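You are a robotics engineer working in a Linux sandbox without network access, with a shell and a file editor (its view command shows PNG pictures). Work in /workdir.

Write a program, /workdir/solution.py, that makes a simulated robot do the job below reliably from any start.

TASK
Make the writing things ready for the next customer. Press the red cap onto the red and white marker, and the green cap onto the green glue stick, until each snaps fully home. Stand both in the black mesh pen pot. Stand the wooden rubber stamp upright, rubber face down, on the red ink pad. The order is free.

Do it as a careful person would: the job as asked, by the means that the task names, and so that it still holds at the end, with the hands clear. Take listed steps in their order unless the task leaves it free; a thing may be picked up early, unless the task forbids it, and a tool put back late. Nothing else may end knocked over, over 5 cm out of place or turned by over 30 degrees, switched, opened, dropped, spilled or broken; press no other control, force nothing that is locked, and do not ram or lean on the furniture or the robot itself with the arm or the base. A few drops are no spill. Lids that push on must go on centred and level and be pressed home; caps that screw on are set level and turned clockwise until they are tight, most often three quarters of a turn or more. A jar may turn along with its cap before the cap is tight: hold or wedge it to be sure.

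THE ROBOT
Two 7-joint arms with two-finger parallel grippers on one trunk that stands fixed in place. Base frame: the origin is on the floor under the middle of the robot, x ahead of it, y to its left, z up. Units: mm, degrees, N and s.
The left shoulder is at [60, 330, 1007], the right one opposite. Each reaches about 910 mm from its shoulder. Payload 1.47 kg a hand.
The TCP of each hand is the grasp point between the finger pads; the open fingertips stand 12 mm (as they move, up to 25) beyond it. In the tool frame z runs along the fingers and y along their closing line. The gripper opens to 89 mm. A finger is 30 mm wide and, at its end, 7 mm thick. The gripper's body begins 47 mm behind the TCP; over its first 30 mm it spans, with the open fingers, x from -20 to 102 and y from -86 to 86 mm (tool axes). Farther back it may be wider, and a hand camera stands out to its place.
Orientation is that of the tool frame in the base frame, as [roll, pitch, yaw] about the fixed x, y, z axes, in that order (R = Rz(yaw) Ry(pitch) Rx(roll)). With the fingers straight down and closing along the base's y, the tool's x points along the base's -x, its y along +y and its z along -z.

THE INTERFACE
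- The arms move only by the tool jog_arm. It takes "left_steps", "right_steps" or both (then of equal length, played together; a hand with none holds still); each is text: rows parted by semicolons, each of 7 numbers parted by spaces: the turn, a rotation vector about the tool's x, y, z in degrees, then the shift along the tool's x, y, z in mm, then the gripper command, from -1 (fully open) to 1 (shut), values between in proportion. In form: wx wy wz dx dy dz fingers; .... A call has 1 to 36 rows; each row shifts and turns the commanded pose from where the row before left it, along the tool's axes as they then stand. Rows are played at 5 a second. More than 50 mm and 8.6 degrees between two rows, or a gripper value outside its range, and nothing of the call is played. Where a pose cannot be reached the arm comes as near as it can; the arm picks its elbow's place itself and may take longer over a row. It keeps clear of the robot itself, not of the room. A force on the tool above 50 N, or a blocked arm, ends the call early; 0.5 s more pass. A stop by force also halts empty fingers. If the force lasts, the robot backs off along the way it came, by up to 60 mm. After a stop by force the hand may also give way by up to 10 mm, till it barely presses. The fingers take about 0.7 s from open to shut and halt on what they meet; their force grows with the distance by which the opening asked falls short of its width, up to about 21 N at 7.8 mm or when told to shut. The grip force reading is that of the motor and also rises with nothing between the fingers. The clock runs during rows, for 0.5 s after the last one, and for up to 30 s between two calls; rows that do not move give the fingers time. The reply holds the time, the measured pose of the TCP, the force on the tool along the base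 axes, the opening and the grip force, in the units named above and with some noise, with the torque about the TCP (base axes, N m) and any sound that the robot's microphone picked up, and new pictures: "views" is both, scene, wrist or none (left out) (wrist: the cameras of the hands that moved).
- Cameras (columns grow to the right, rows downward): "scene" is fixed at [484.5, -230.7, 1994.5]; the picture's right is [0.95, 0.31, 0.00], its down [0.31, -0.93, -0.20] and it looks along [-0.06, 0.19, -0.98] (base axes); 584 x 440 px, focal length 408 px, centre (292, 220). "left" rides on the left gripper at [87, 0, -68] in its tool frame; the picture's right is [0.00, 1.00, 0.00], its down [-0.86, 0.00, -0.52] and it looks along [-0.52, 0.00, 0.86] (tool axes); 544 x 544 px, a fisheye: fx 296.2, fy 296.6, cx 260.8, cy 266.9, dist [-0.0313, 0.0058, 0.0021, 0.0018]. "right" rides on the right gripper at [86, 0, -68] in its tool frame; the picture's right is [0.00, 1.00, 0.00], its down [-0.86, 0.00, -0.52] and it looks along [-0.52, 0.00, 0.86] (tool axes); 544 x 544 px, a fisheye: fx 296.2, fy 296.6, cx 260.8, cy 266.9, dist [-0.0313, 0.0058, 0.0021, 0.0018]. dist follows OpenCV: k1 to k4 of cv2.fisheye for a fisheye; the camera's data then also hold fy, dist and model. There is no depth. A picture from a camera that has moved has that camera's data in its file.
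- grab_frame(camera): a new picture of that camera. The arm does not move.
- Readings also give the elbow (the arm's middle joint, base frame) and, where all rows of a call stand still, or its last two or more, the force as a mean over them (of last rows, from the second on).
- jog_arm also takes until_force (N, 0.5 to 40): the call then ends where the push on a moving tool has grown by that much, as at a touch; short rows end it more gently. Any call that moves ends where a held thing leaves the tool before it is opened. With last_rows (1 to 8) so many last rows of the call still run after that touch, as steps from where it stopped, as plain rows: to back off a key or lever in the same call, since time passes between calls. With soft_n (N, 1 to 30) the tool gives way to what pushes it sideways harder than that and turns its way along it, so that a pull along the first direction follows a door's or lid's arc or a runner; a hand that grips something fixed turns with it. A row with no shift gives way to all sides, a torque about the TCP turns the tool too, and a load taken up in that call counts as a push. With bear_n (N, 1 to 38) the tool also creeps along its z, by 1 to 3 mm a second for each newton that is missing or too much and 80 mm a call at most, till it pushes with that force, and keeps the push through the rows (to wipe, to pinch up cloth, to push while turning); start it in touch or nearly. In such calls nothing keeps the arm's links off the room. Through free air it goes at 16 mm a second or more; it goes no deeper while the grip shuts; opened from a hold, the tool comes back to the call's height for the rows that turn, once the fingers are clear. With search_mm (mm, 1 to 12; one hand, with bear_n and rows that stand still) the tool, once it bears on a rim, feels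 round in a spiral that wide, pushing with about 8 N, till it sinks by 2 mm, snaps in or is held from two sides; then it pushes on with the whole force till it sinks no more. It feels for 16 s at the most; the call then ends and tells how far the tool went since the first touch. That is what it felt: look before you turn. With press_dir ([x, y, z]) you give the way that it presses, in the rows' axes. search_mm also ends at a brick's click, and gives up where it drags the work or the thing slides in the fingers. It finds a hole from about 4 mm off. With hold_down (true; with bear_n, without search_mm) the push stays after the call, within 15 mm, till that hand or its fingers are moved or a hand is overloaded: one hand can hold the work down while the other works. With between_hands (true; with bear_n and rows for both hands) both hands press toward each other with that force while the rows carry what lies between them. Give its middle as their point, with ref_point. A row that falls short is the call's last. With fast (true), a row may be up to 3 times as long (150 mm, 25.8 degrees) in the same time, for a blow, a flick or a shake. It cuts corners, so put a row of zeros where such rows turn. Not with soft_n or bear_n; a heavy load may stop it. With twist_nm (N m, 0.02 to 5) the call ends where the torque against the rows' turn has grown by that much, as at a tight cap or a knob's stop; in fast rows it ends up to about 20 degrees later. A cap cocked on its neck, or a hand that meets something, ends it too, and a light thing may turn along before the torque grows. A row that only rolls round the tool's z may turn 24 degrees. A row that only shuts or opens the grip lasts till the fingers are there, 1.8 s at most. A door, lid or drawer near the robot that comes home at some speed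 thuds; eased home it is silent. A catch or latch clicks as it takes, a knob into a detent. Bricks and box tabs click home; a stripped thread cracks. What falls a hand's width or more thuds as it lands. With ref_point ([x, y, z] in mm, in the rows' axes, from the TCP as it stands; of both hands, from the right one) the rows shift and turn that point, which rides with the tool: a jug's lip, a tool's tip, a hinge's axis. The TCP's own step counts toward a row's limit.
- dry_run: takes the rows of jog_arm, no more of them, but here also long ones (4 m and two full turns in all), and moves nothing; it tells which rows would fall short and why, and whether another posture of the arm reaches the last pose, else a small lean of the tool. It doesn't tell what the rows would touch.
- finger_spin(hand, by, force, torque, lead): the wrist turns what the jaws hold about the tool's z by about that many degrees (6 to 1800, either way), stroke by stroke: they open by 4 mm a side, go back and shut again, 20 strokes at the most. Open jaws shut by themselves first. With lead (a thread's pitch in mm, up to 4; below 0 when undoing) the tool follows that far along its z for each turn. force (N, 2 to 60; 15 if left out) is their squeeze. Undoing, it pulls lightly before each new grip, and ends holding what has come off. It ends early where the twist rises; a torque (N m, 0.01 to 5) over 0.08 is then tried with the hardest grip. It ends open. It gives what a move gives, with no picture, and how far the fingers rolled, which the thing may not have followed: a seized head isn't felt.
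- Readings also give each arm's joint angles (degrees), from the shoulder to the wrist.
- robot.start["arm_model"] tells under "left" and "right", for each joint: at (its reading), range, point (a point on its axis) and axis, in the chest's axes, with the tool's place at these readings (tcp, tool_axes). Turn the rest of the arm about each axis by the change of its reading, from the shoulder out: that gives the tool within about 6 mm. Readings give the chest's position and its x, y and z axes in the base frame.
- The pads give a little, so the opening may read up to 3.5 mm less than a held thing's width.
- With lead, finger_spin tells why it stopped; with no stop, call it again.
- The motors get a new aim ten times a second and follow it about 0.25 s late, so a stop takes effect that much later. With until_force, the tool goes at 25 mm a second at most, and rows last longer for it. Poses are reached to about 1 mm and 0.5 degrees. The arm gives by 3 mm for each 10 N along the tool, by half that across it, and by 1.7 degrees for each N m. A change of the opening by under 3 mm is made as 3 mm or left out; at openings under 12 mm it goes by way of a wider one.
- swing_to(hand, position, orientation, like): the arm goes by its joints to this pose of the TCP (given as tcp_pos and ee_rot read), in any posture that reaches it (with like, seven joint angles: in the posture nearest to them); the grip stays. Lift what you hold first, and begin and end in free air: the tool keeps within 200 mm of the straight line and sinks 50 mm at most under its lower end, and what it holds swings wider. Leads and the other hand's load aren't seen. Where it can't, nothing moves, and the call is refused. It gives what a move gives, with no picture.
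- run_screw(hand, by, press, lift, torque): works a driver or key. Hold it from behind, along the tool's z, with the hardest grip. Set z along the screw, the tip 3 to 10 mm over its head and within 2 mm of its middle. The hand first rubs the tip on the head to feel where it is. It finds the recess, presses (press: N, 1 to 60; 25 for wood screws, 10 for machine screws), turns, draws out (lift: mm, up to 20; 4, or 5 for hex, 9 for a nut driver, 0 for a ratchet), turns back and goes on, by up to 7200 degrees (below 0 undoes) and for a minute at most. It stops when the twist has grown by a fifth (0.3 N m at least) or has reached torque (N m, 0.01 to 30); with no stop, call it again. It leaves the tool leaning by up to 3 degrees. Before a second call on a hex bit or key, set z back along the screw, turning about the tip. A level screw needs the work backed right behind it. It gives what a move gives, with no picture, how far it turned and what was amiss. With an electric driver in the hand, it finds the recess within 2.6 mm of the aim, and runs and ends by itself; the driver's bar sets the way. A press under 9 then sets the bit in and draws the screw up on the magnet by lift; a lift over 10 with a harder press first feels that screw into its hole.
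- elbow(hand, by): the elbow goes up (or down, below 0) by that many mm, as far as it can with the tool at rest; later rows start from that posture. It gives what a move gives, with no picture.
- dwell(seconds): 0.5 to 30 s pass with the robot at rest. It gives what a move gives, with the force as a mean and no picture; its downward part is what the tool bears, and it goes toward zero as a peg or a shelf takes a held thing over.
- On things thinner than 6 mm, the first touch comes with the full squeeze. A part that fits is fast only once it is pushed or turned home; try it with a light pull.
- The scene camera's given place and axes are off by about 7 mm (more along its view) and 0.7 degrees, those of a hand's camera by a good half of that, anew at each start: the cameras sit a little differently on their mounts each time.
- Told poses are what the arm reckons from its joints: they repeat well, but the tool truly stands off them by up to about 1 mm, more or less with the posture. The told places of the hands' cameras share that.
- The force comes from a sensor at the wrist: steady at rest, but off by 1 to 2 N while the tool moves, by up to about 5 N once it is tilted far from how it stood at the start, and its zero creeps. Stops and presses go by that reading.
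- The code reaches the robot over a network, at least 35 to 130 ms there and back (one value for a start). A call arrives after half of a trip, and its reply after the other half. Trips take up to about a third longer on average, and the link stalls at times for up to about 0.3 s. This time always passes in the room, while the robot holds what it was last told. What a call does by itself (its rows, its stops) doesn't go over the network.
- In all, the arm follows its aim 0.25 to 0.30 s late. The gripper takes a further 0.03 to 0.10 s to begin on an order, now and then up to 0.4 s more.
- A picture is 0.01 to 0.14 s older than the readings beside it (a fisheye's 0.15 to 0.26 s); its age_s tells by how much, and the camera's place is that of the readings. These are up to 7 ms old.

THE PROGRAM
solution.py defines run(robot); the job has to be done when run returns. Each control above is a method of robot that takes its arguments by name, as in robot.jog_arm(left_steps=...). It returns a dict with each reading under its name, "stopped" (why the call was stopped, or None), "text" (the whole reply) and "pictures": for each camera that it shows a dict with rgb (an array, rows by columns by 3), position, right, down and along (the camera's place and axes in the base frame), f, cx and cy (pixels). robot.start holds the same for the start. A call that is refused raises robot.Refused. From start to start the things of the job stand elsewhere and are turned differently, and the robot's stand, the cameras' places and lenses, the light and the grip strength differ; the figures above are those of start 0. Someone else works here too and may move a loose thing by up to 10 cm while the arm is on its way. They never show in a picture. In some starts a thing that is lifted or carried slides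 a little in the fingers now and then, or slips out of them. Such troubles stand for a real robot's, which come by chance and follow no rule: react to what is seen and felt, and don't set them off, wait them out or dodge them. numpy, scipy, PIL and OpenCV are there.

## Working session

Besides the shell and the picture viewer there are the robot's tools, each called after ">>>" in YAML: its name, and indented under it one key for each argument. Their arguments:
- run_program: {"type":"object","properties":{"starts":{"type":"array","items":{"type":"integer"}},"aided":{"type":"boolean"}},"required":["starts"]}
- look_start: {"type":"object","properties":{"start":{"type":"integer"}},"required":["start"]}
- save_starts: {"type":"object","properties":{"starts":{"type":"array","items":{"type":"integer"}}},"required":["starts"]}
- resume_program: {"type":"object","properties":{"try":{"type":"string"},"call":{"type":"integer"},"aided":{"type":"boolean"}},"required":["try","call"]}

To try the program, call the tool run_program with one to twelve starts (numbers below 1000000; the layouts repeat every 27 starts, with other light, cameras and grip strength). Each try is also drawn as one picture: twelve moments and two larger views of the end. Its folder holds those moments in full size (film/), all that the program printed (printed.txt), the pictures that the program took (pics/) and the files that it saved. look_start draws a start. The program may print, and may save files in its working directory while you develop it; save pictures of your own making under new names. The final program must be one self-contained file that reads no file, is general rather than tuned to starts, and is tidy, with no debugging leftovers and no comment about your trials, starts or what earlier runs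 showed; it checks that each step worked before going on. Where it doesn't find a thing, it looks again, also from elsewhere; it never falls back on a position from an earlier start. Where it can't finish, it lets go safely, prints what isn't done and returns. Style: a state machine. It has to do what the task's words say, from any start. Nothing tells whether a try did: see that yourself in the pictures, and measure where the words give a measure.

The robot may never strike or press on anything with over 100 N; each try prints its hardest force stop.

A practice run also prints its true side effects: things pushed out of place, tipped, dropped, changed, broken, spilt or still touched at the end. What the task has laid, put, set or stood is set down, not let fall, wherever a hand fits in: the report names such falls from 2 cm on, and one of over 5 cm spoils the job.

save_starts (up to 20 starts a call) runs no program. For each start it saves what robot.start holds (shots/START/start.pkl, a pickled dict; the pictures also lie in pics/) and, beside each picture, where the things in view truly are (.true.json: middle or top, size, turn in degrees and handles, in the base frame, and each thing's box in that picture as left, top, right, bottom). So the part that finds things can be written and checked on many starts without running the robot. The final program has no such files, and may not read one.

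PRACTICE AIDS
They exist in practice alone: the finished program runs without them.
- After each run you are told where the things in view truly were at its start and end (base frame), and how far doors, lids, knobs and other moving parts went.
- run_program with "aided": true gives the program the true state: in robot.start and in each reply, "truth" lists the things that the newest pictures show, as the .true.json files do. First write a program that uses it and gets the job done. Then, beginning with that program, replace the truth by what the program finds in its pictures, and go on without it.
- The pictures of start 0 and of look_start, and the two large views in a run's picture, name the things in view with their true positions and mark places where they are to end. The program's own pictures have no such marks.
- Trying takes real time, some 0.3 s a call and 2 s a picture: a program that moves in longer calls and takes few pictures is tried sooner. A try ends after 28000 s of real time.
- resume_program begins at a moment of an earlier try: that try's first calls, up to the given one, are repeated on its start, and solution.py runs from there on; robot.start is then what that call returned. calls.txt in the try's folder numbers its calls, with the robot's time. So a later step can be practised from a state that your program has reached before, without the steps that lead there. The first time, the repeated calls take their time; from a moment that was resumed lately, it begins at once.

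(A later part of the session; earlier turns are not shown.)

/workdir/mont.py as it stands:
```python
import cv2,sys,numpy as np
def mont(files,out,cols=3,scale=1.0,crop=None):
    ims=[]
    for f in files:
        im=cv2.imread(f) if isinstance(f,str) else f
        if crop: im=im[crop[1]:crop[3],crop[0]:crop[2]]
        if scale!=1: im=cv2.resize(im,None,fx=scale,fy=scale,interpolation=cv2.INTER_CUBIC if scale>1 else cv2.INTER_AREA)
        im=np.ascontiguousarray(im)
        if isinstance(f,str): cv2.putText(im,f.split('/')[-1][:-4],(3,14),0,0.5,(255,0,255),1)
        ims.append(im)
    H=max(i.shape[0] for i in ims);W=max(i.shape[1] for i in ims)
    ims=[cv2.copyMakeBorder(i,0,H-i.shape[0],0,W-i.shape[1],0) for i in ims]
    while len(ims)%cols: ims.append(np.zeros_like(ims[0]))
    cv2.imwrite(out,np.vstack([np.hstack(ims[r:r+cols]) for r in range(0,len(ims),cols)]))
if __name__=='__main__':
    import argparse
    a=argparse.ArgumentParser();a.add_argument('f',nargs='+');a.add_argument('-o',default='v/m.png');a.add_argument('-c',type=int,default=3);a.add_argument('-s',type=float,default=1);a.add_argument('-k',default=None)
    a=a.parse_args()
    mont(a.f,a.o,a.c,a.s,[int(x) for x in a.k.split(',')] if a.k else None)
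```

```bash
cd /workdir && cat src/d_room.py
```

```text
# --------------------------------------------------------------------------
# The room
# --------------------------------------------------------------------------

WORK_AREA = (200, 1050, -680, 620)
TRAVEL_LEVEL = COUNTER + 190

# How far a hand keeps from the job's things and from clutter, and how much wider than its load it opens.
Leeway = namedtuple("Leeway", "things clutter gape")
AMPLE, TIGHT, SCANT = Leeway(8, 0, 24), Leeway(2, -3, 12), Leeway(0, -np.inf, 12)


class Room:
    """Where the counter is bare, and what stands on it besides the things of the job."""

    SPACING = 8.0

    def __init__(self, views, things, bumps):
        cells = grid(WORK_AREA, self.SPACING)
        seen, plain = self._votes(views, cells)
        bare = (plain >= 2) & (plain >= 0.6 * seen)
        counter = np.zeros(bare.shape, np.uint8)
        inner = cv2.findNonZero(np.uint8(ndimage.binary_opening(bare, iterations=2)))
        if inner is not None:
            cv2.fillConvexPoly(counter, cv2.convexHull(inner), 1)
        known = np.zeros(bare.shape, bool)
        for thing in things:
            known |= cKDTree(thing.surface[:, :2]).query(cells[..., :2])[0] < max(25, thing.kind.width / 2)
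        margin = self._depth((bare | known) & (counter > 0))
        self.spots = [(spot, room) for spot, room in
                      zip(cells[::3, ::3].reshape(-1, 3), margin[::3, ::3].ravel()) if room >= 40]

        column = (plain < 0.5 * seen) & ~known & ndimage.binary_erosion(counter)
        tallest, clutter = 20 + 3 * self._depth(column), [np.zeros((1, 3)), *bumps]
        for height in range(10, 250, 10):
            seen, plain = self._votes(views, cells + height * UP)
            column &= (plain == 0) & (seen >= 2) & (tallest >= height)
            clutter.append(cells[column] + height * UP)
        self.clutter = cKDTree(np.vstack(clutter))

    @staticmethod
    def _votes(views, points):
        """How many pictures show each point, and how many show bare counter through it."""
        pixels = [view.project(points) for view in views]
        return (np.sum([view.read(view.open, p) for view, p in zip(views, pixels)], axis=0),
                np.sum([view.read(view.plain, p) for view, p in zip(views, pixels)], axis=0))

    def _depth(self, mask):
        return ndimage.distance_transform_edt(np.pad(mask, 1))[1:-1, 1:-1] * self.SPACING


class Obstacles:
    """What a hand and its load have to keep clear of."""

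    def __init__(self, room, things):
        self.clutter = room.clutter
        self.things = cKDTree(np.vstack([np.zeros((1, 3)), *(thing.surface for thing in things)]))

    def clearances(self, arm, poses, in_tool):
        """Least distances along these poses to the job's things, the clutter and the counter."""
        spheres = np.vstack([arm.spheres(pose, in_tool) for pose in poses])
        centres, radii = spheres[:, :3], spheres[:, 3]
        return (*(np.min(tree.query(centres, distance_upper_bound=90)[0] - radii)
                  for tree in (self.things, self.clutter)), np.min(centres[:, 2] - radii) - COUNTER)

    def cost(self, arm, poses, opening, leeway):
        """How awkward it is for the hand to stand at these poses; infinite if it can't."""
        spare = min(arm.spare_reach(pose) for pose in poses)
        if spare < 0:
            return np.inf
        things, clutter, counter = self.clearances(arm, poses, gripper_spheres(opening))
        if things < leeway.things or clutter < leeway.clutter or counter < 0:
            return np.inf
        return (3 * max(20 - things, 0) + max(15 - clutter, 0) + 5 * max(-clutter, 0)
                + 0.5 * max(25 - spare, 0) + 0.05 * abs(poses[0].azimuth - arm.radial(poses[0].at)))

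    def route(self, arm, start, goal, in_tool, lowest):
        """The way up from the start and the way down to the goal that pass over everything."""
        best, best_room = None, -np.inf
        for level in lowest + np.arange(0, 200, 20):
            up, down = arm.climb(start, level), arm.climb(goal, level)[::-1]
            across = [up[-1], *subdivide([up[-1], down[0]], 15, 6)]
            things, clutter, counter = self.clearances(arm, across, in_tool)
            room = min(things, clutter + 10, counter)
            if room > best_room + 2:
                best, best_room = (up, down), room
            if room >= 20:
                break
        return best


# --------------------------------------------------------------------------
# Plans
# --------------------------------------------------------------------------

ROLLS = range(-150, 151, 15)
TILTS = 0, 12, 24, 36, 48, 58, 66
PAD_MIDDLE = np.array([0.0, 0.0, 12.0])
HANDY = 550.0  # how far from its shoulder a hand works well with the fingers straight down


def aim(point, in_tool, pose):
    """The pose, moved so that a point given in tool coordinates lies on a point in the room."""
    return replace(pose, at=point - pose.axes @ in_tool)


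def low_grip(kind, tilt):
    """Where a lying thing's axis crosses the pads when they all but touch the counter."""
    c, s = np.cos(np.radians(tilt)), np.sin(np.radians(tilt))
    height = kind.width / 2 - 1.6
    x = min(height / (2 * s + 1e-6) - FINGER_HALF_WIDTH, 0.0)
    return np.array([x, 0.0, fingertip(kind.width) - (height - (x + FINGER_HALF_WIDTH) * s) / c])


def span(thing, pose):
    """How wide a thing is between the pads at this pose."""
    x, y, z = ((thing.surface - pose.at) @ pose.axes).T
    return float(np.ptp(y[(abs(x) < FINGER_HALF_WIDTH) & (z < fingertip(0))]))


def lift_off(thing, pose):
    """How far the hand has to rise for its fingertips to be well above a thing."""
    return max(50.0, thing.surface[:, 2].max() - pose.at[2] + 45)


def set_at(held, spot, azimuth, tilt):
    """The pose at which a held thing rests on a spot."""
    pose = Pose(np.zeros(3), azimuth, tilt)
    thing = held.carried_to(pose.at, pose.axes)
    return pose.moved(spot - [*thing.middle[:2], thing.surface[:, 2].min()])


def holds(arm, thing, upend):
    """Ways to take a thing: its poses at each tilt, with the tilt at which to set it down.

    With `upend`, a lying thing is to end standing and one on its head lying.
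    """
    kind = thing.kind

    def facing(azimuths, tilt, height, in_tool):
        return [aim(thing.point(height), in_tool, arm.facing(thing.foot, a, tilt)) for a in azimuths]

    all_round = arm.radial(thing.foot) + np.array(ROLLS)
    footward = bearing(-thing.axes[:, 2])
    if thing.lies and upend:
        return [(facing([footward], t, kind.waist, low_grip(kind, t)), t - thing.lean) for t in (45, 60)]
    if thing.lies:
        places = [(kind.waist, 0), (kind.pinch, 0), (10, 0)] + [(kind.length / 2, 90)] * (kind in CAPS)
        return [([pose for height, across in places
                  for pose in facing(footward + across + np.array([0, 180]), t, height, low_grip(kind, t))], t)
                for t in (0, 20, 40)]
    if upend:
        return [(facing(all_round, t - 90, kind.length - kind.waist, low_grip(kind, t)), t) for t in (60, 50)]
    height = kind.pinch if thing.stands else kind.length - kind.pinch
    return [(facing(all_round, t, height, PAD_MIDDLE), t) for t in TILTS]


@dataclass(frozen=True)
class Errand:
    """To carry a load to one of some spots, given with their costs, on or in another thing or not."""
    load: Thing
    spots: list
    onto: Thing = None
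    upend: bool = False

    @property
    def pen(self):
        """The pen that this errand caps, if any."""
        return next((pen for pen in PENS if self.onto and self.onto.kind is pen.stick), None)

    def release(self, width, leeway):
        """The opening with which the fingers let go of the load."""
        return min(width + (11 if self.pen else 7 if self.onto and self.onto.kind is POT else leeway.gape), WIDE_OPEN)

    def rise(self, spot):
        """How far above its spot the load is clear of what it goes on or in."""
        return 22 + (self.onto.surface[:, 2].max() - spot[2] if self.onto else 10)


class Plan(namedtuple("Plan", "cost arm errand take put spot width leeway")):
    """A way to run an errand: the hand, its poses for taking and setting down, the spot, the grip's width."""

    @property
    def opening(self):
        """The opening with which the fingers go round the load."""
        return min(self.width + self.leeway.gape, WIDE_OPEN)

    @property
    def hold(self):
        return self.arm, self.errand.load.kind, self.take.tilt

    def likeness(self, other):
        return (self.hold == other.hold) * (1 + (abs(self.put.azimuth - other.put.azimuth) < 40))


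class Planner:
    """Finds the hand, the hold and the spot that make an errand easiest."""

    def __init__(self, arms, room, things):
        self.arms, self.room, self.things = arms, room, things

    def obstacles(self, *without):
        return Obstacles(self.room, [thing for kind, thing in self.things.items() if kind not in without])

    def free_spots(self, thing, partner):
        """Bare spots from which one hand can bring this thing and its partner together."""
        others = self.obstacles(thing.kind).things
        spots = []
        for spot, margin in self.room.spots:
            room = others.query(spot + 10 * UP)[0]
            stretch = min(3 * max(gap(arm.shoulder, spot) - HANDY, 0)
                          + max(gap(arm.shoulder, partner.foot) - HANDY - 60, 0) for arm in self.arms)
            if room >= 45 and stretch < 200:
                spots.append((0.1 * gap(spot, thing.middle) + 0.3 * stretch
                              + 0.5 * max(100 - room, 0) + max(65 - margin, 0), spot))
        return sorted(spots, key=itemgetter(0))[:40]

    def pot_spots(self, pen):
        """Spots on the pot's floor that leave room for the other pen."""
        pot, spots = self.things[POT], []
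        inside = [thing.surface for thing in self.things.values() if is_in(thing, pot) and thing is not pot]
        for azimuth in range(0, 360, 30):
            spot = pot.point(POT_FLOOR) + (7 if pen is GLUE else 22) * heading(azimuth)
            room = min((np.hypot(*(points - spot).T[:2]).min() for points in inside), default=30)
            spots.append((-3 * min(room - pen.capped.width / 2, 10), spot))
        return spots

    def takes(self, arm, thing, upend, leeway):
        """The easiest take at each tilt: cost, pose and the tilt for setting down."""
        obstacles, found = self.obstacles(thing.kind), []
        for poses, tilt in holds(arm, thing, upend):
            costs = [obstacles.cost(arm, [pose, pose.raised(25), pose.raised(lift_off(thing, pose))],
                                    min(span(thing, pose) + leeway.gape, WIDE_OPEN), leeway)
                     + thing.lies * 0.8 * abs(thing.local(pose.at)[2] - thing.kind.waist) for pose in poses]
            if min(costs) < np.inf:
                found.append((min(costs) + (0 if upend else 0.5 * tilt), poses[np.argmin(costs)], tilt))
        return found

    def seating(self, arm, pen, stick, azimuth):
        """Cost and poses for closing the pads on cap and body from two sides, and pressing."""
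        obstacles = self.obstacles(pen.stick, pen.cap, pen.capped)
        first = Pose(stick.foot + (pen.shoulder + 14) * UP, azimuth, 0.0)
        options = []
        for roll in (-90, 90):
            sweep = subdivide([first, replace(first, azimuth=azimuth + roll)], 10, 22.5)
            poses = [first, sweep[-1], sweep[-1].raised(pen.cap.length + 40)]
            options.append((obstacles.cost(arm, sweep[::-1] + poses, pen.cap.width + 12, SCANT), poses))
        return min(options, key=itemgetter(0))

    def plans(self, errand, leeway, failed):
        """All workable plans for an errand: the easiest first, and those like failed ones later."""
        plans = []
        for arm in self.arms:
            for cost, take, tilt in self.takes(arm, errand.load, errand.upend, leeway):
                if errand.pen and tilt > 24:
                    continue
                held, width = errand.load.seen_from(take.at, take.axes), span(errand.load, take)
                plans += [Plan(cost + more, arm, errand, take, put, spot, width, leeway)
                          for more, put, spot in self._puts(arm, errand, held, width, tilt, leeway)]
        return sorted(plans, key=lambda plan: plan.cost + 15 * sum(map(plan.likeness, failed)))

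    def _puts(self, arm, errand, held, width, tilt, leeway):
        onto, pen = errand.onto and errand.onto.kind, errand.pen
        obstacles = self.obstacles(held.kind, onto if pen else None)
        for (cost, spot), roll in itertools.product(errand.spots, ROLLS[::1 if errand.onto else 2]):
            put = set_at(held, spot, arm.radial(spot) + roll, tilt)
            thing = held.carried_to(put.at, put.axes)
            above = put.raised(max(errand.rise(spot), 0 if pen else lift_off(thing, put)))
            cost += obstacles.cost(arm, [put, put.raised(20), above], errand.release(width, leeway),
                                   SCANT if onto is POT else leeway)
            if cost == np.inf:
                continue
            if pen:
                cost += self.seating(arm, pen, errand.onto, put.azimuth)[0]
            elif onto is PAD:
                askew = abs(wrap(bearing(thing.axes[:, 0]) - bearing(errand.onto.axes[:, 0]), 180))
                cost += 0.4 * max(askew - 10, 0)
            elif thing.lies:
                cost += self._cost_to_stand(thing, obstacles)
            if cost < np.inf:
                yield cost, put, spot

    def _cost_to_stand(self, thing, obstacles):
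        """How awkward it will be to take a lying thing so as to stand it up."""
        if obstacles.things.query(thing.surface[::10])[0].min() < 25:
            return np.inf
        leeway = AMPLE._replace(things=12, clutter=4)
        return min(obstacles.cost(arm, [poses[0], poses[0].raised(50)], thing.kind.width + leeway.gape, leeway)
                   for arm in self.arms for poses, _ in holds(arm, thing, True))


def is_in(thing, pot):
    return thing.stands and gap(thing.foot, pot.foot) < POT.width / 2 - 3


def is_over(stamp, pad, reach=(55, 36)):
    x, y, z = pad.local(stamp.foot)
    return stamp.lean < 10 and abs(x) < reach[0] and abs(y) < reach[1] and abs(z - PAD_TOP) < 5


def is_on(stamp, pad):
    """Whether all of the stamp's face is on the ink."""
    return is_over(stamp, pad, (16, 12))
```

```bash
cd /workdir && cat src/e_job.py
```

```text
# --------------------------------------------------------------------------
# The job
# --------------------------------------------------------------------------

# Poses (x, outward y, z, outward azimuth, tilt) from which each hand looks over the counter.
PARK = 400, 430, 1250, 15, 31
VANTAGES = (370, 330, 1220, 10, 25), (690, 220, 1190, -10, 36), (470, 60, 1200, 0, 25), (380, 60, 1200, -70, 25)
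OTHER_VIEWS = (0, 0, 0), (30, -60, 15), (-20, 70, -10)

HOMES = {STAMP: (PAD, ON_PAD), GLUE.capped: (POT, IN_POT), MARKER.capped: (POT, IN_POT)}

FOUND = 0.45  # the match from which a thing counts as found
STILL_THERE = 0.4  # and as still where it was
MAX_ERRANDS = 12  # for each of the three tasks
MAX_TROUBLES = 20
MAX_PRESS = 43.0


class State(Enum):
    SURVEY = auto()
    CHOOSE = auto()
    TAKE = auto()
    CARRY = auto()
    SET_DOWN = auto()
    SEAT = auto()
    PRESS = auto()
    RECOVER = auto()
    REPORT = auto()
    DONE = auto()


class Job:
    """The state machine. Each state is the method of its name and returns the next state."""

    def __init__(self, robot):
        self.robot = robot
        self.arms = [Arm(robot, side) for side in ("left", "right")]
        self.cameras = {arm: Camera(arm) for arm in self.arms}
        self.things = {}  # by kind; what a hand holds is not among them
        self.planner = None
        self.offered, self.snapped = set(), set()  # pens whose cap was put on, and pressed home
        self.doubted = set()  # kinds that have been missed in passing once
        self.errands = Counter()
        self.surveys = self.idle_surveys = 0
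        self.arm, self.pen, self.plan = self.arms[0], None, None
        self.failed = []  # plans that came to nothing
        self.bumps = []  # where the fingertips were when the hand met something unforeseen
        self.held = None  # the load, in tool coordinates
        self.imprint = None  # the view in which it sat that way
        self.repeats = 0

    def run(self):
        state, troubles = State.SURVEY, 0
        while state is not State.DONE:
            trace(state.name, self)  # DEV
            try:
                state = getattr(self, state.name.lower())()
            except (Retry, self.robot.Refused) as trouble:
                print(f"Starting over from a fresh look: {trouble}.")
                troubles += 1
                state = State.RECOVER if troubles <= MAX_TROUBLES else State.REPORT

    # States

    def survey(self):
        """Look over the counter with both hands, and find the things and the free room."""
        for arm in self.arms:
            self.park(arm)
        tours = {self.cameras[arm]: self.tour(arm) for arm in self.arms}
        self.surveys += 1
        self.idle_surveys += 1
        before, self.things = self.things if self.idle_surveys == 1 else {}, {}

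        views = [[camera.view(shot) for shot in shots] for camera, shots in tours.items()]
        for kind in (POT, PAD, STAMP):
            self.find_one_of([(kind,)], sum(views, []), before)
        for camera, twist in zip(tours, align(views, list(self.things.values()))):
            camera.twist += twist
            trace('camera', camera.error, (camera.twist * 100).round(), camera.certainty)  # DEV

        views = [camera.view(shot) for camera, shots in tours.items() for shot in shots]
        for kind, thing in self.things.items():
            self.things[kind] = fit(thing, views, others=self.others(kind))
        for pen in PENS[::-1]:
            apart = [] if pen in self.snapped else [(pen.cap, pen.stick)]
            self.find_one_of(apart + [(pen.capped,)] * (pen in self.offered), views, before)
        self.planner = Planner(self.arms, Room(views, self.things.values(), self.bumps), self.things)
        return State.CHOOSE

    def choose(self):
        """Pick the next errand; with none left, look the counter over once more."""
        self.plan = None
        for task in (STAMP, *PENS):
            if self.is_done(task) or self.errands[task] >= MAX_ERRANDS:
                continue
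            loose = task in PENS and task not in self.snapped and task.capped in self.things
            if loose and self.things[task.capped].stands:
                state = State.PRESS if self.choose_presser(task) else None
            else:
                state = State.TAKE if self.choose_plan(task) else None
            if state:
                self.errands[task] += 1
                self.idle_surveys = self.repeats = 0
                return state
        looks = len(OTHER_VIEWS) if self.left_undone() else 1
        return State.SURVEY if self.idle_surveys < looks else State.REPORT

    def take(self):
        """Go to the load, see it from close by, and lift it."""
        arm, plan, errand, take = self.arm, self.plan, self.plan.errand, self.plan.take
        lift = lift_off(errand.load, take)
        thing = self.refit(errand.load.kind, self.approach(take.raised(lift)))
        swing = wrap(bearing(thing.axes[:, 2]) - bearing(errand.load.axes[:, 2])) if thing.lies else 0
        grasp = errand.load.seen_from(take.at, take.axes).middle
        take = aim(thing.middle, grasp, replace(take, azimuth=take.azimuth + swing))
        if self.planner.obstacles(thing.kind).cost(arm, [take, take.raised(25)], plan.opening, SCANT) == np.inf:
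            raise Retry(f"the {thing.kind} has no room for the hand")
        arm.asked_opening = plan.opening
        arm.settle(take.raised(lift))
        if arm.feel_down(lift, force=5, step=5) and arm.pose.at[2] > take.at[2] + 3:
            self.bumps.append(arm.fingertips)
            raise Retry(f"the hand met something on its way to the {thing.kind}")
        take = arm.pose
        arm.grip(0)
        if abs(arm.opening - plan.width) > 4:
            raise Retry(f"the fingers did not close on the {thing.kind}")
        miss = (arm.frame[0] - take.at) @ take.axes * [1, 0, 1]
        self.held = thing.seen_from(take.at, take.axes).moved(-miss)
        self.plan = plan._replace(take=take)
        del self.things[thing.kind]
        self.imprint = self.cameras[arm].view()
        arm.move(take.raised(lift), step=15)
        self.check_grip()
        return State.CARRY

    def carry(self):
        """Bring the load over its spot, and see that it and the spot are as planned."""
        arm, errand = self.arm, self.plan.errand
        for _ in range(3):
            above = self.put_pose().raised(errand.rise(self.plan.spot))
            self.carry_to(above)
            view = self.cameras[arm].view()
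            self.check_load(view)
            self.check_neighbours(view)
            if errand.onto:
                shift = self.refit(errand.onto.kind, view).foot - self.plan.errand.onto.foot
                errand = replace(errand, onto=self.things[errand.onto.kind])
                self.plan = self.plan._replace(errand=errand, spot=self.plan.spot + shift)
            better = self.put_pose().raised(errand.rise(self.plan.spot))
            if np.linalg.norm(better.at - above.at) < 5:
                arm.settle(better)
                return State.SET_DOWN
        raise Retry(f"the {errand.load.kind} does not keep its place")

    def set_down(self):
        """Lower the load until it rests, let go, and see that it stays."""
        arm, errand, put = self.arm, self.plan.errand, self.put_pose()
        above, pen = arm.pose, errand.pen
        touched = arm.feel_down(above.at[2] - put.at[2] + (0 if pen else 12))
        trace('touch', touched, arm.pose.at[2] - put.at[2], arm.force)  # DEV
        if arm.pose.at[2] > put.at[2] + (6 if pen else 9) or not (touched or pen):
            arm.move(above, step=15)
            return self.repeat(State.CARRY, f"the {errand.load.kind} did not come to rest as expected")
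        thing = self.held.carried_to(put.at, put.axes)
        self.let_go(errand.release(self.plan.width, self.plan.leeway))
        if pen:
            stick = self.things.pop(pen.stick)
            self.things[pen.capped] = replace(stick, kind=pen.capped)
            self.offered.add(pen)
            self.pen, self.repeats = pen, 0
            return State.SEAT
        self.things[thing.kind] = thing
        arm.move(put.raised(lift_off(thing, put)), step=15)
        self.confirm(thing.kind)
        return State.CHOOSE

    def seat(self):
        """Close the pads on cap and body together from two sides, so that the cap drops over the neck."""
        arm, pen = self.arm, self.pen
        cost, poses = self.planner.seating(arm, pen, self.things[pen.capped], arm.pose.azimuth)
        if cost == np.inf:
            raise Retry(f"there is no room to seat the {pen.cap}")
        for pose in poses[:2]:
            arm.move(pose, step=15)
            arm.grip(0)
            closed = arm.opening
            trace('seat', closed)  # DEV
            arm.grip(pen.cap.width + 12)
            if abs(closed - pen.cap.width) > 4:
                raise Retry(f"the fingers did not close on the {pen.stick}")
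        return State.PRESS

    def press(self):
        """Feel whether the cap is seated, and press it with the shut fingertips until it snaps."""
        arm, pen = self.arm, self.pen
        home = Pose(self.things[pen.capped].point(pen.capped.length) + fingertip(0) * UP, arm.pose.azimuth, 0.0)
        above = home.raised(22)
        arm.move(above, step=20)
        arm.grip(0)
        arm.heard = ""
        if not arm.feel_down(26):
            raise Retry(f"the {pen.cap} is not on the {pen.stick}")
        start = arm.pose
        trace('cap top', arm.frame[0][2] - home.at[2], arm.force)  # DEV
        if start.at[2] > home.at[2] + 5:
            arm.move(above, step=10)
            arm.grip(pen.cap.width + 12)
            return self.repeat(State.SEAT, f"the {pen.cap} does not drop over the neck")
        while "snap" not in arm.heard and arm.force[2] < MAX_PRESS and arm.pose.at[2] > start.at[2] - 20:
            arm.push(-min(2.5, 0.3 * (MAX_PRESS + 2 - arm.force[2])) * UP)
        trace('pressed', arm.heard, arm.frame[0][2] - home.at[2], arm.force)  # DEV
        if "snap" in arm.heard:
            self.snapped.add(pen)
        arm.move(above, step=10)
        if pen not in self.snapped:
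            raise Retry(f"the {pen.cap} did not snap home")
        return State.CHOOSE

    def recover(self):
        """Put a load back where it came from, or else down where it is, and free the hand."""
        arm, plan, self.plan = self.arm, self.plan, None
        self.failed += [plan] if plan else []
        gripping = arm.asked_opening == 0 and arm.opening > 8
        if self.held and gripping:
            if plan:
                arm.move(*arm.climb(arm.pose, plan.put.at[2] + plan.errand.rise(plan.spot)), step=15)
                self.carry_to(plan.take.raised(30))
            arm.feel_down(arm.pose.at[2] - COUNTER)
        if self.held:
            self.things[self.held.kind] = self.held.carried_to(*arm.frame)
        self.let_go(arm.opening + 14 if gripping else arm.asked_opening)
        arm.move(*arm.climb(arm.pose, TRAVEL_LEVEL), step=20)
        return State.SURVEY

    def report(self):
        """Leave the hands empty and clear, and say what is not done."""
        with contextlib.suppress(Retry, self.robot.Refused):
            if self.held:
                self.recover()
            for arm in self.arms:
                self.park(arm)
        undone = self.left_undone()
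        print("Not done: " + "; ".join(undone) + "." if undone else "The writing things are ready.")
        return State.DONE

    def repeat(self, state, reason):
        """Go back to an earlier state, but not for ever."""
        self.repeats += 1
        if self.repeats > 2:
            raise Retry(reason)
        return state

    # What is done and what is next

    def is_done(self, task):
        if task is STAMP:
            return {STAMP, PAD} <= self.things.keys() and is_on(self.things[STAMP], self.things[PAD])
        return {task.capped, POT} <= self.things.keys() and is_in(self.things[task.capped], self.things[POT])

    def left_undone(self):
        undone = [] if self.is_done(STAMP) else ["the stamp does not stand on the ink pad"]
        undone += [f"the {pen.cap} is not pressed home" for pen in PENS if pen not in self.snapped]
        return undone + [f"the {pen.stick} does not stand in the pot" for pen in PENS if not self.is_done(pen)]

    def next_errands(self, task):
        """The errand that brings a task on, followed by those that would make room for it."""
        if task is STAMP:
            kinds = STAMP, PAD
        else:
            kinds = (task.capped, POT) if task in self.snapped or task.capped in self.things else (task.cap, task.stick)
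        if not set(kinds) <= self.things.keys():
            return []
        load, onto = (self.things[kind] for kind in kinds)

        def shift(thing, partner):
            spots = self.planner.free_spots(thing, partner)
            return Errand(thing, [pair for pair in spots if thing.lies or gap(pair[1], thing.foot) > 40])

        for thing, partner in ((onto, load), (load, onto)):
            if not thing.stands:
                return [Errand(thing, self.planner.free_spots(thing, partner), upend=True), shift(thing, partner)]
        if onto.kind is PAD:
            return [Errand(load, [(0.0, onto.point(PAD_TOP))], onto), shift(load, onto)]
        if onto.kind is POT:
            return [Errand(load, self.planner.pot_spots(task), onto), shift(load, onto)]
        shifts = [shift(load, onto), shift(onto, load)]
        can_seat = self.seatings(task, onto)
        return [Errand(load, [(0.0, onto.point(task.step + 1.5))], onto), *shifts[::1 if can_seat else -1]]

    def choose_plan(self, task):
        """Settle on the easiest plan that the arm can follow, with ample room if there is any."""
        errands = self.next_errands(task)
        for leeway, errand in itertools.product((AMPLE, TIGHT, SCANT), errands):
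            tried = Counter()
            for plan in self.planner.plans(errand, leeway, self.failed):
                tried[plan.hold] += 1
                if tried[plan.hold] <= 4 and self.is_playable(plan):
                    trace('plan', plan, sum(tried.values()))  # DEV
                    self.plan = plan
                    return True
        return False

    def is_playable(self, plan):
        arm, errand = plan.arm, plan.errand
        self.use(arm)
        lifted = plan.take.raised(lift_off(errand.load, plan.take))
        above = plan.put.raised(errand.rise(plan.spot))
        path = [arm.climb(lifted, TRAVEL_LEVEL)[-1], lifted, plan.take, lifted,
                arm.climb(lifted, above.at[2])[-1], above, plan.put]
        if errand.pen:
            return arm.can_follow(path + self.planner.seating(arm, errand.pen, errand.onto, plan.put.azimuth)[1])
        thing = errand.load.seen_from(plan.take.at, plan.take.axes).carried_to(plan.put.at, plan.put.axes)
        return arm.can_follow(path + [plan.put.raised(lift_off(thing, plan.put))])

    def seatings(self, pen, stick):
        """The hands and poses that could seat a cap on this stick, the easiest first."""
        options = [(*self.planner.seating(arm, pen, stick, arm.radial(stick.foot) + roll), arm)
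                   for arm in self.arms for roll in ROLLS[::2]]
        return sorted((option for option in options if option[0] < np.inf), key=itemgetter(0))

    def choose_presser(self, pen):
        """Bring a hand over a cap that sits loose on its stick."""
        for _, poses, arm in self.seatings(pen, self.things[pen.capped])[:1]:
            self.use(arm)
            self.pen = pen
            self.approach(poses[-1])
            return True
        return False

    # Moves

    @staticmethod
    def station(arm, numbers):
        x, y, z, azimuth, tilt = numbers
        return arm.facing(np.array([x, y * arm.outward, z]), azimuth * arm.outward, tilt)

    def park(self, arm):
        park = self.station(arm, PARK)
        if np.linalg.norm(arm.pose.at - park.at) > 5:
            arm.move(*arm.climb(arm.pose, TRAVEL_LEVEL + 50))
            arm.asked_opening = WIDE_OPEN
            arm.move(park)

    def tour(self, arm):
        """Take a picture from each vantage; these shift from one survey to the next."""
        shift, shots = np.array(OTHER_VIEWS[self.surveys % len(OTHER_VIEWS)]) * [1, arm.outward, 1], []
        for vantage in VANTAGES:
            arm.move(arm.within_reach(self.station(arm, vantage).moved(shift)))
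            shots.append(self.cameras[arm].shoot())
        self.park(arm)
        return shots

    def use(self, arm):
        """Make this the working arm, with the other one out of its way."""
        for other in self.arms:
            if other is not arm:
                self.park(other)
        self.arm = arm

    def approach(self, hover):
        """Bring the open hand to a pose from above, looking on the way; returns the last view."""
        arm = self.arm
        up, down = self.planner.obstacles().route(arm, arm.pose, hover, gripper_spheres(WIDE_OPEN), TRAVEL_LEVEL)
        arm.move(*up)
        arm.asked_opening = WIDE_OPEN
        for path in filter(None, (down[:1], down[1:])):
            arm.move(*path)
            view = self.cameras[arm].view()
            self.check_neighbours(view)
        return view

    def carry_to(self, goal):
        arm = self.arm
        if gap(arm.pose.at, goal.at) < 30 and abs(arm.pose.tilt - goal.tilt) < 30:
            arm.settle(goal)
            return
        load = np.pad(self.held.surface[::5], ((0, 0), (0, 1)))
        spheres = np.vstack([gripper_spheres(arm.opening), load])
        lowest = max(arm.pose.at[2], goal.at[2])
        up, down = self.planner.obstacles().route(arm, arm.pose, goal, spheres, lowest)
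        arm.move(*up, *down)

    def put_pose(self):
        """The pose at which the load, as it now sits in the hand, rests on its spot."""
        return set_at(self.held, self.plan.spot, self.plan.put.azimuth, self.plan.put.tilt)

    def let_go(self, opening):
        self.held = None
        self.arm.grip(opening)

    # Looks

    def others(self, kind):
        """Everything that may hide a thing of this kind."""
        load = [self.held.carried_to(*self.arm.frame)] if self.held else []
        return [thing for other, thing in self.things.items() if other is not kind] + load

    def find_one_of(self, groups, views, before):
        """Of these groups of kinds, take the one that the pictures bear out best, and note its things."""
        options = [[self.find(kind, views, before.get(kind)) for kind in group] for group in groups]
        trace('options', [[round(float(score), 2) for score, _ in finds] for finds in options])  # DEV
        for score, thing in max(options, key=lambda finds: min(score for score, _ in finds)):
            trace('found', score, thing)  # DEV
            if score >= FOUND:
                self.things[thing.kind] = mouth_first(thing, views) if thing.kind in CAPS else thing

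    def find(self, kind, views, last):
        """The best match of a thing: where it belongs, else at or near its last place, else anywhere."""
        others = self.others(kind)
        home, rests = HOMES.get(kind, (None, None))
        if home in self.things:
            score, thing = search(kind, views, around(self.things[home].foot, 65), rests, others)
            if score >= FOUND and self.is_home(thing):
                return score, thing
        for radius in (25, 170) if last else ():
            score, thing = search(kind, views, around(last.anchor, radius), None, others)
            if score >= FOUND + 0.1:
                return score, thing
        return search(kind, views, WORK_AREA, None, others)

    def is_home(self, thing):
        """Whether a thing rests in the pot or on the pad."""
        home = self.things.get(HOMES.get(thing.kind, (None,))[0])
        return bool(home) and (is_in if home.kind is POT else is_over)(thing, home)

    def sighting(self, kind, view):
        """The best match near a thing's known place, and the thing there."""
        thing, others = self.things[kind], self.others(kind)
        near = best_of([fit(thing, [view], others=others, reach=10)], [view], others)
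        if near[0] >= 0.75:
            return near
        starts = [thing.moved(14 * heading(azimuth)) for azimuth in range(0, 360, 60)]
        far = best_of([fit(start, [view], others=others, reach=12) for start in starts], [view], others)
        return far if far[0] > near[0] + 0.1 else near

    def refit(self, kind, view):
        """Measure a thing's place anew."""
        score, thing = self.sighting(kind, view)
        trace('refit', kind, score, thing.middle - self.things[kind].middle)  # DEV
        if score < STILL_THERE:
            raise Retry(f"the {kind} is not where it was")
        self.things[kind] = thing
        return thing

    def confirm(self, kind):
        """See from above that a thing has stayed as it was set down."""
        arm, thing = self.arm, self.things[kind]
        if arm.pose.tilt < 0:
            clear = arm.climb(arm.pose, TRAVEL_LEVEL)
            arm.move(*clear, arm.within_reach(replace(clear[-1], tilt=0.0)))
        view = self.cameras[arm].view()
        thing = self.refit(kind, view)
        if kind in CAPS:
            self.things[kind] = thing if thing.lies else mouth_first(thing, [view])

    def check_neighbours(self, view):
        """Notice if a thing near the hand has been moved."""
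        for kind, thing in self.things.items():
            if kind in self.doubted or self.is_home(thing) or gap(thing.middle, self.arm.pose.at) > 220:
                continue
            score = match(thing, [view], self.others(kind))
            if score is not None and score < 0.2 and self.sighting(kind, view)[0] < 0.2:
                self.doubted.add(kind)
                raise Retry(f"the {kind} seems to have been moved")

    def check_grip(self):
        if abs(self.arm.opening - self.plan.width) > 8:
            raise Retry(f"the {self.held.kind} has left the fingers")

    def check_load(self, view):
        """See whether the load has moved in the fingers, and follow it if it has only slid down."""
        self.check_grip()
        thing = self.held.carried_to(*view.tool)
        trace('change', thing.kind, view.change(self.imprint, thing), self.arm.opening)  # DEV
        if view.change(self.imprint, thing) < 0.05:
            return
        views = [view.unmasked()]
        score, seen = best_of([fit(thing.moved(-drop * UP), views, SLIDING) for drop in range(0, 25, 4)], views)
        trace('load', score, seen.foot - thing.foot)  # DEV
        if score < 0.3 or self.plan.errand.upend:
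            raise Retry(f"the {thing.kind} has shifted in the fingers")
        self.held, self.imprint = seen.seen_from(*view.tool), view


def run(robot):
    Job(robot).run()
```

```bash
cd /workdir && cat devtail.py chaos.py t_plan.py replay.py brief.py edit.py; grep -h "found.*ink pad" runs/*/out.txt | awk '{print $3}' | sort -n | awk '{a[NR]=$1} END{print NR, a[1],a[2],a[3],a[5],a[10],a[int(NR/2)],a[NR]}'; ls runs | tail -30; ls
```

```text
_OUT = open('out.txt', 'w')
np.set_printoptions(precision=1, suppress=True, linewidth=200)
_JOB = [None]
def _fmt(x):
    if isinstance(x, Job):
        _JOB[0] = x
        return f"t={max(a.reply['time_s'] for a in x.arms):.0f} {x.arm.side} {_fmt(x.arm.pose)}"
    if isinstance(x, Thing): return f"<{x.kind} mid={x.middle} lean={x.lean:.0f} dir={bearing(x.axes[:,2] if x.lies else x.axes[:,0]):.0f}>"
    if isinstance(x, Pose): return f"({x.at} az={x.azimuth:.0f} tilt={x.tilt:.0f})"
    if isinstance(x, Plan): return f"cost={x.cost:.0f} {x.arm.side} {x.errand.load.kind}->{x.errand.onto and x.errand.onto.kind} upend={x.errand.upend} leeway={x.leeway.things} w={x.width:.0f} take={_fmt(x.take)} put={_fmt(x.put)}"
    if isinstance(x, float): return f"{x:.2f}"
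    return str(x)
def trace(*a):
    _OUT.write(('' if a[0].isupper() else '   ') + ' '.join(map(_fmt, a)) + '\n'); _OUT.flush()
_print = print
def print(*a):
    _print(*a); trace('PRINT', *a)
import pickle as _pickle
_SHOTS = []
_view = Camera.view
_shoot = Camera.shoot
def _pk(t): return None if t is None else (t.kind.name, t.foot, t.axes)
def _shoot2(self):
    shot = _shoot(self); job = _JOB[0]
    _SHOTS.append(dict(side=self.arm.side, tool=shot[1], opening=shot[2], error=self.error.copy(),
                       things=[_pk(t) for t in job.things.values()], held=_pk(job.held)))
    _pickle.dump(_SHOTS, open('shots.pkl', 'wb')); trace('pic', len(_SHOTS) - 1, self.arm.side)
    return shot
Camera.shoot = _shoot2

# practice only: let go of a load on its way, to exercise the recovery
import random as _random
_carry_to = Job.carry_to
_CH = {}
def _carry_chaos(self, goal):
    arm = self.arm
    if not _CH:
        seed = int(abs(hash(tuple(self.robot.start['left_tcp_pos'] + self.robot.start['right_tcp_pos']))) % 100000) + int(self.robot.start['pictures']['scene']['rgb'].sum() % 9973)
        _CH['rng'] = _random.Random(seed)
        _CH['todo'] = _CH['rng'].sample(CHAOS_KINDS, CHAOS_N)
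    kind = self.held.kind
    if self.plan and kind in _CH['todo'] and gap(arm.pose.at, goal.at) >= 30:
        _CH['todo'].remove(kind)
        move = arm.move
        def partial(*path, step=40.0):
            poses = subdivide([arm.pose, *path], 25, 7.5)
            n = max(1, int(len(poses) * _CH['rng'].uniform(0.05, 0.9)))
            arm._play(poses[:n])
            trace('CHAOS drop', self.held.carried_to(*arm.frame))
            arm.asked_opening = arm.opening + 12
            arm._play(poses[n:n + 3] or [arm.pose] * 3)
            raise Retry('the held thing left the tool (practice)')
        arm.move = partial
        try: _carry_to(self, goal)
        finally: del arm.move
    else: _carry_to(self, goal)
Job.carry_to = _carry_chaos
CHAOS_KINDS = [STAMP, GLUE.cap, GLUE.capped, MARKER.stick, MARKER.cap, MARKER.capped]
CHAOS_N = 2
from replay import *
def show(j,task):
    t=time.time()
    for leeway,e in itertools.product((AMPLE,TIGHT,SCANT),j.next_errands(task)):
        P=j.planner.plans(e,leeway,[])
        if P:
            p=P[0]; cl=j.planner.obstacles(e.load.kind).clearances(p.arm,[p.take],gripper_spheres(p.opening))
            print(f"   {e.load.kind}->{e.onto and e.onto.kind} up={e.upend} lee={leeway.things} cost={p.cost:.0f} w={p.width:.1f} {p.arm.side} tilt={p.take.tilt} at={e.load.local(p.take.at)} clear={np.round(cl)} {time.time()-t:.0f}s",flush=True); return
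    print('   none',task)
if __name__=='__main__':
  for a in sys.argv[1:]:
    name,i=a.split(':'); j=replay(name,int(i)); print(a,[(t.kind,t.middle.round()) for t in j.things.values()][2:3])
    for task in (STAMP,*PENS):
        if not j.is_done(task): show(j,task)
from dev import *
import dev,re,time
class Fake:
    class Refused(Exception): pass
    def __init__(s,n):
        p=f'/workdir/shots/{n}/start.pkl'
        s.start=pickle.load(open(p if os.path.exists(p) else f'/workdir/shots/{n%27}/start.pkl','rb'))
def surveys(name):
    L=open(f'/workdir/runs/{name}/out.txt').read().split('\n'); out=[]
    for a,l in enumerate(L):
        if l.startswith('SURVEY') and L[a+1].startswith('   pic'):
            ids=[int(x.split()[1]) for x in L[a+1:a+9] if x.startswith('   pic')]
            if len(ids)==8: out.append(ids[0])
    return out
def replay(name,i,before=None,R=None):
    R=R or Run(name); j=Job(Fake(int(name.split('start')[-1])))
    j.things=R.things(i) if before is None else before
    for p in PENS:
        if p.capped in j.things or (i>8 and not {p.cap,p.stick}&set(j.things)): j.offered.add(p); j.snapped.add(p)
    j.park=lambda a:None
    def tour(arm):
        ks=[k for k in range(i,i+8) if R.meta[k]['side']==arm.side]
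        j.cameras[arm].error=R.meta[ks[-1]]['error']
        return [(R.pic(k),R.meta[k]['tool'],R.meta[k]['opening']) for k in ks]
    j.tour=tour
    j.survey(); return j
import sys,re
for name in sys.argv[1:]:
    L=open(f'runs/{name}/out.txt').read().split('\n'); print('=====',name); last=None; pic=-1
    for i,l in enumerate(L):
        if l.startswith('   pic'): pic=int(l.split()[1])
        if l.startswith('   plan'): print(f'[{pic}]',l[8:170])
        elif 'CHAOS' in l or l.startswith('PRINT'): print(f'[{pic}]',l[:170]); 
        elif l.startswith('   found'):
            m=re.search(r'found (\S+) <(.*?) mid=\[(.*?)\] lean=(\d+) dir=(\S+)>',l)
            if not m: print('    ',l); continue
            import numpy as np
            p=np.array(m.group(3).split(),float); k=m.group(2); last=last or {}
            if pic>8 and (k not in last or np.linalg.norm(last[k]-p)>5 or float(m.group(1))<0.6): print(f'    [{pic}] found',m.group(1),k,p.round(),m.group(4),m.group(5))
            last[k]=p
def sub(p,*pairs):
    s=open(p).read()
    for a,b in pairs:
        if isinstance(a,tuple):
            i=s.index(a[0]); a=s[i:s.index(a[1],i)]
        assert s.count(a)==1,(p,a,s.count(a))
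        s=s.replace(a,b)
    open(p,'w').write(s)
160 <ink <ink <ink <ink <ink <ink <ink
015_start23
015_start24
015_start25
015_start26
015_start27
016_start28
016_start29
016_start30
016_start31
016_start32
016_start33
016_start34
016_start35
016_start36
016_start37
016_start38
016_start39
017_start40
017_start41
017_start42
017_start43
017_start44
017_start45
017_start46
017_start47
017_start48
017_start49
017_start50
017_start51
018_start40
base.py
brief.py
build.sh
c0.txt
c1.txt
cal012.pkl
cand
chaos.py
dcam.py
dev.py
dev_list.py
devtail.py
edit.py
exp1.py
exp2.py
exp3.py
exp4.py
exp5.py
exp6.py
exp7.py
exp8.py
feats.pkl
find1.txt
logs.py
mont.py
o1
o2
out.txt
pics
replay.py
runs
sets.py
shots
sol_keep.py
solution.py
src
src_016
start0
t.py
t_cand.py
t_cov.py
t_feat.py
t_find.py
t_gate.py
t_plan.py
t_search.py
t_slips.py
t_stamp.py
truecal.pkl
truecal.py
v
```

```bash
cd /workdir && for k in "ink pad" "pen pot" "stamp" "red cap" "green cap" "marker" "glue stick" "capped marker" "capped glue stick"; do echo -n "$k: "; grep -h "found [0-9.]* <$k " runs/017*/out.txt | awk '{print $2}' | sort -n | awk '{a[NR]=$1} END{print NR, a[1],a[2],a[3],a[5],a[10],a[int(NR/2)],a[NR]}'; done; grep -n "found [0-9.]* <ink" runs/017*/out.txt | awk '$3<0.55' | head -20; cat dev.py
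```

```text
ink pad: 60 0.40 0.57 0.64 0.64 0.67 0.73 0.82
pen pot: 60 0.76 0.79 0.79 0.82 0.84 0.91 0.98
stamp: 60 0.55 0.58 0.61 0.62 0.64 0.76 0.85
red cap: 40 0.74 0.78 0.82 0.82 0.85 0.90 0.98
green cap: 28 0.39 0.41 0.42 0.45 0.79 0.82 0.92
marker: 40 0.74 0.74 0.75 0.77 0.78 0.82 0.97
glue stick: 28 0.70 0.72 0.72 0.78 0.83 0.84 0.97
capped marker: 20 0.89 0.94 0.94 0.95 0.97 0.97 0.98
capped glue stick: 32 0.77 0.78 0.81 0.82 0.86 0.89 0.96
runs/017_start44/out.txt:229:   found 0.40 <ink pad mid=[ 530.5 -130.3  917. ] lean=0 dir=-86>
import glob,logs,sys
for f in sorted(glob.glob('/workdir/src/*.py')): exec(compile(open(f).read(),f,'exec'))
from mont import mont
np.set_printoptions(precision=2,suppress=True,linewidth=200)
def mkview(l,err=np.zeros(3)):
    r=l['last']; s=l['cam']
    tool=(np.array(r[s+'_tcp_pos'],float),Rotation.from_euler('xyz',r[s+'_ee_rot'],degrees=True).as_matrix())
    return View(l['pic'],tool,r[s+'_grip_width'],err)
TN={'marker':MARKER.stick,'glue stick':GLUE.stick,'marker cap':MARKER.cap,'glue stick cap':GLUE.cap,'rubber stamp':STAMP,'ink pad':PAD,'pen pot':POT}
def truething(t):
    k=TN[t['name']]; R=Rotation.from_euler('xyz',[-t['tilt'] if t['tilt']>3 else 0,0,t['yaw']+(180 if t['tilt']>3 else 0)],degrees=True).as_matrix()
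    th=Thing(k,np.array(t['centre'])-R[:,2]*k.length/2,R)
    if t['tilt']<3 and abs(th.foot[2]-910)<1.1: th.foot[2]=910
    return th
def draw(view,things,scale=1,mask=True,crop=None,others=()):
    im=view.rgb[:,:,::-1].copy()
    if mask: im[(view.open==0)&(cv2.dilate(view.open,np.ones((3,3)))>0)]=(255,255,0)
    o=np.zeros(2)
    if crop is not None:
        c=np.clip(np.int32(crop[0]),crop[1],544-crop[1]); o=c-crop[1]; im=im[o[1]:o[1]+2*crop[1],o[0]:o[0]+2*crop[1]]
    im=cv2.resize(im,None,fx=scale,fy=scale,interpolation=cv2.INTER_CUBIC)
    for t in things:
        ln=view.outline(t,[x for x in others if x is not t])
        for p,c in zip(ln.pixels,ln.colours):
            q=(p-o+0.5)*scale-0.5; cv2.circle(im,(int(round(q[0])),int(round(q[1]))),1 if scale>1.5 else 0,(255,0,255) if c<WHITE else (255,128,0),-1)
    return im
def fingercal(ls):
    out=[]
    for l in ls:
        v=mkview(l).unmasked(); t=Thing(FINGERS,*v.tool); ways=freedoms(5*v.tool[1].T)
        for reach in (40,5): t=fit(t,[v],ways,reach=reach)
        ln=v.outline(t); off,sure=v.edge_offsets(ln,2); q=np.mean(sure*(abs(off)<1))
        out.append((q,(v.tool[0]-t.foot)@v.tool[1]))
    return out
def calrun(L):
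    return {s:max(fingercal([l for l in L if l['cam']==s and l['tag']=='survey']),key=lambda c:c[0])[1] for s in ('left','right')}
VERBOSE=[0]
def trace(*a):
    if VERBOSE[0]: print('   ',*[f"<{x.kind} {x.middle} lean={x.lean:.0f}>" if isinstance(x,Thing) else (round(x,2) if isinstance(x,float) else x) for x in a])
import json,pickle,os
KINDS={k.name:k for k in (PAD,STAMP,POT,*[k for p in PENS for k in (p.stick,p.cap,p.capped)])}
class Run:
    def __init__(s,name):
        s.dir=f'/workdir/runs/{name}'
        s.files=sorted([f for f in glob.glob(s.dir+'/pics/*.png') if not os.path.basename(f).startswith('000_')],key=lambda f:int(os.path.basename(f).split('_')[0]))
        s.meta=pickle.load(open(s.dir+'/shots.pkl','rb')) if os.path.exists(s.dir+'/shots.pkl') else None
    def pic(s,i):
        p=json.load(open(s.files[i][:-4]+'.json')); p['rgb']=cv2.imread(s.files[i])[:,:,::-1].copy(); return p
    def view(s,i,opening=None,last_error=False):
        if s.meta:
            m=s.meta[i]; err=[x for x in s.meta if x['side']==m['side']][-1]['error'] if last_error else m['error']
            return View(s.pic(i),m['tool'],m['opening'],err)
        side=s.files[i].split('_')[-1][:-4]; n=int(s.dir.split('start')[-1]); st=pickle.load(open(f'/workdir/shots/{n}/start.pkl','rb'))
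        p0=st['pictures'][side]; R0=Rotation.from_euler('xyz',st[side+'_ee_rot'],degrees=True).as_matrix(); A0=np.array([p0[k] for k in ('right','down','along')])
        p=s.pic(i); A=np.array([p[k] for k in ('right','down','along')]); R=A.T@(A0@R0); at=np.array(p['position'])-R@(R0.T@(np.array(p0['position'])-st[side+'_tcp_pos']))
        c=pickle.load(open('/workdir/cal012.pkl','rb')); c=c.get(n) or c.get(f'012_start{n}')
        return View(p,(at,R),opening or 88.7,c[side])
    def things(s,i): return {KINDS[n]:Thing(KINDS[n],f,a) for n,f,a in s.meta[i]['things']}
    def held(s,i):
        h=s.meta[i]['held']; return h and Thing(KINDS[h[0]],h[1],h[2]).carried_to(*s.meta[i]['tool'])
```

```bash
cd /workdir && grep -n "found [0-9.]* <green cap" runs/017*/out.txt | awk '$3<0.7'; python3 brief.py 017_start40 | head -80
```

```text
runs/017_start40/out.txt:182:   found 0.42 <green cap mid=[ 915.5 -364.3  922.5] lean=90 dir=169>
runs/017_start40/out.txt:216:   found 0.39 <green cap mid=[ 957.9 -339.7  922.5] lean=90 dir=169>
runs/017_start40/out.txt:287:   found 0.45 <green cap mid=[ 916.9 -361.5  922.5] lean=90 dir=-9>
runs/017_start40/out.txt:310:   found 0.41 <green cap mid=[ 913.8 -364.   922.5] lean=90 dir=-10>
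runs/017_start40/out.txt:333:   found 0.43 <green cap mid=[ 960.8 -365.5  922.5] lean=90 dir=-103>
===== 017_start40
[7] cost=32 right stamp->ink pad upend=False leeway=8 w=31 take=([ 909.1 -212.3  977.4] az=8 tilt=58) put=([633.6 -17.  991.4] az=59 tilt=58) 1
[10]    CHAOS drop <stamp mid=[ 880.2 -182.7 1017.4] lean=0 dir=143>
[10] PRINT Starting over from a fresh look: the held thing left the tool (practice).
    [18] found 0.55 stamp [ 873. -136.  931.] 108 31
[18] cost=137 right stamp->None upend=False leeway=8 w=29 take=([ 844.1 -153.1  953.8] az=31 tilt=40) put=([ 567.  -257.   955.2] az=102 tilt=40) 1
[24] PRINT Starting over from a fresh look: the stamp did not come to rest as expected.
    [32] found 0.58 stamp [ 874. -135.  931.] 108 31
[32] cost=139 right stamp->None upend=False leeway=8 w=29 take=([ 845.8 -153.   953.8] az=31 tilt=40) put=([ 574.9 -265.7  955.2] az=-116 tilt=40) 1
[38] cost=25 right stamp->None upend=True leeway=8 w=31 take=([ 548.7 -319.   936.2] az=64 tilt=60) put=([ 559.2 -284.1  973.4] az=94 tilt=-48) 1
[43] cost=16 right stamp->ink pad upend=False leeway=8 w=31 take=([ 555.1 -298.1  982. ] az=4 tilt=24) put=([639.3 -13.3 996. ] az=89 tilt=24) 1
[48] cost=5 right green cap->glue stick upend=False leeway=8 w=25 take=([ 430.6 -199.5  944. ] az=34 tilt=0) put=([ 447.3 -293.  1021.5] az=-85 tilt=0) 1
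[51] PRINT Starting over from a fresh look: the right arm stopped: stopped in row 12 (right hand): the held thing left the tool; the commanded pose is now the measured one.
    [59] found 0.77 stamp [639.  -6. 963.] 0 -1
    [59] found 0.42 green cap [ 916. -364.  922.] 90 169
[59] cost=11 left marker->None upend=True leeway=8 w=18 take=([431.9 150.4 939.4] az=0 tilt=45) put=([426.6 118.6 978.6] az=-59 tilt=-45) 1
[62]    CHAOS drop <marker mid=[415.9 138.4 999.8] lean=18 dir=133>
[62] PRINT Starting over from a fresh look: the held thing left the tool (practice).
    [70] found 0.57 ink pad [638.  -3. 917.] 0 -171
    [70] found 0.82 marker [375. 185. 919.] 90 131
    [70] found 0.39 green cap [ 958. -340.  922.] 90 169
[70] cost=51 right marker->None upend=True leeway=8 w=18 take=([371.9 189.2 939.4] az=-49 tilt=45) put=([399.8 148.4 978.6] az=143 tilt=-45) 1
[75] cost=4 left red cap->marker upend=False leeway=8 w=18 take=([420.9 250.3 952. ] az=-12 tilt=0) put=([ 419.1  135.2 1053.5] az=-118 tilt=0) 1
[79] cost=-4 left capped marker->pen pot upend=False leeway=8 w=18 take=([ 416.5  136.8 1038.7] az=-28 tilt=12) put=([ 421.7  -52.3 1042.7] az=-62 tilt=12) 1
    [92] found 0.70 ink pad [639.  -9. 917.] 0 -171
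    [92] found 0.97 capped marker [422. -58. 982.] 0 -5
    [92] found 0.45 green cap [ 917. -362.  922.] 90 -9
    [100] found 0.41 green cap [ 914. -364.  922.] 90 -10
    [108] found 0.43 green cap [ 961. -366.  922.] 90 -103
[108] PRINT Not done: the green cap is not pressed home; the glue stick does not stand in the pot.
```

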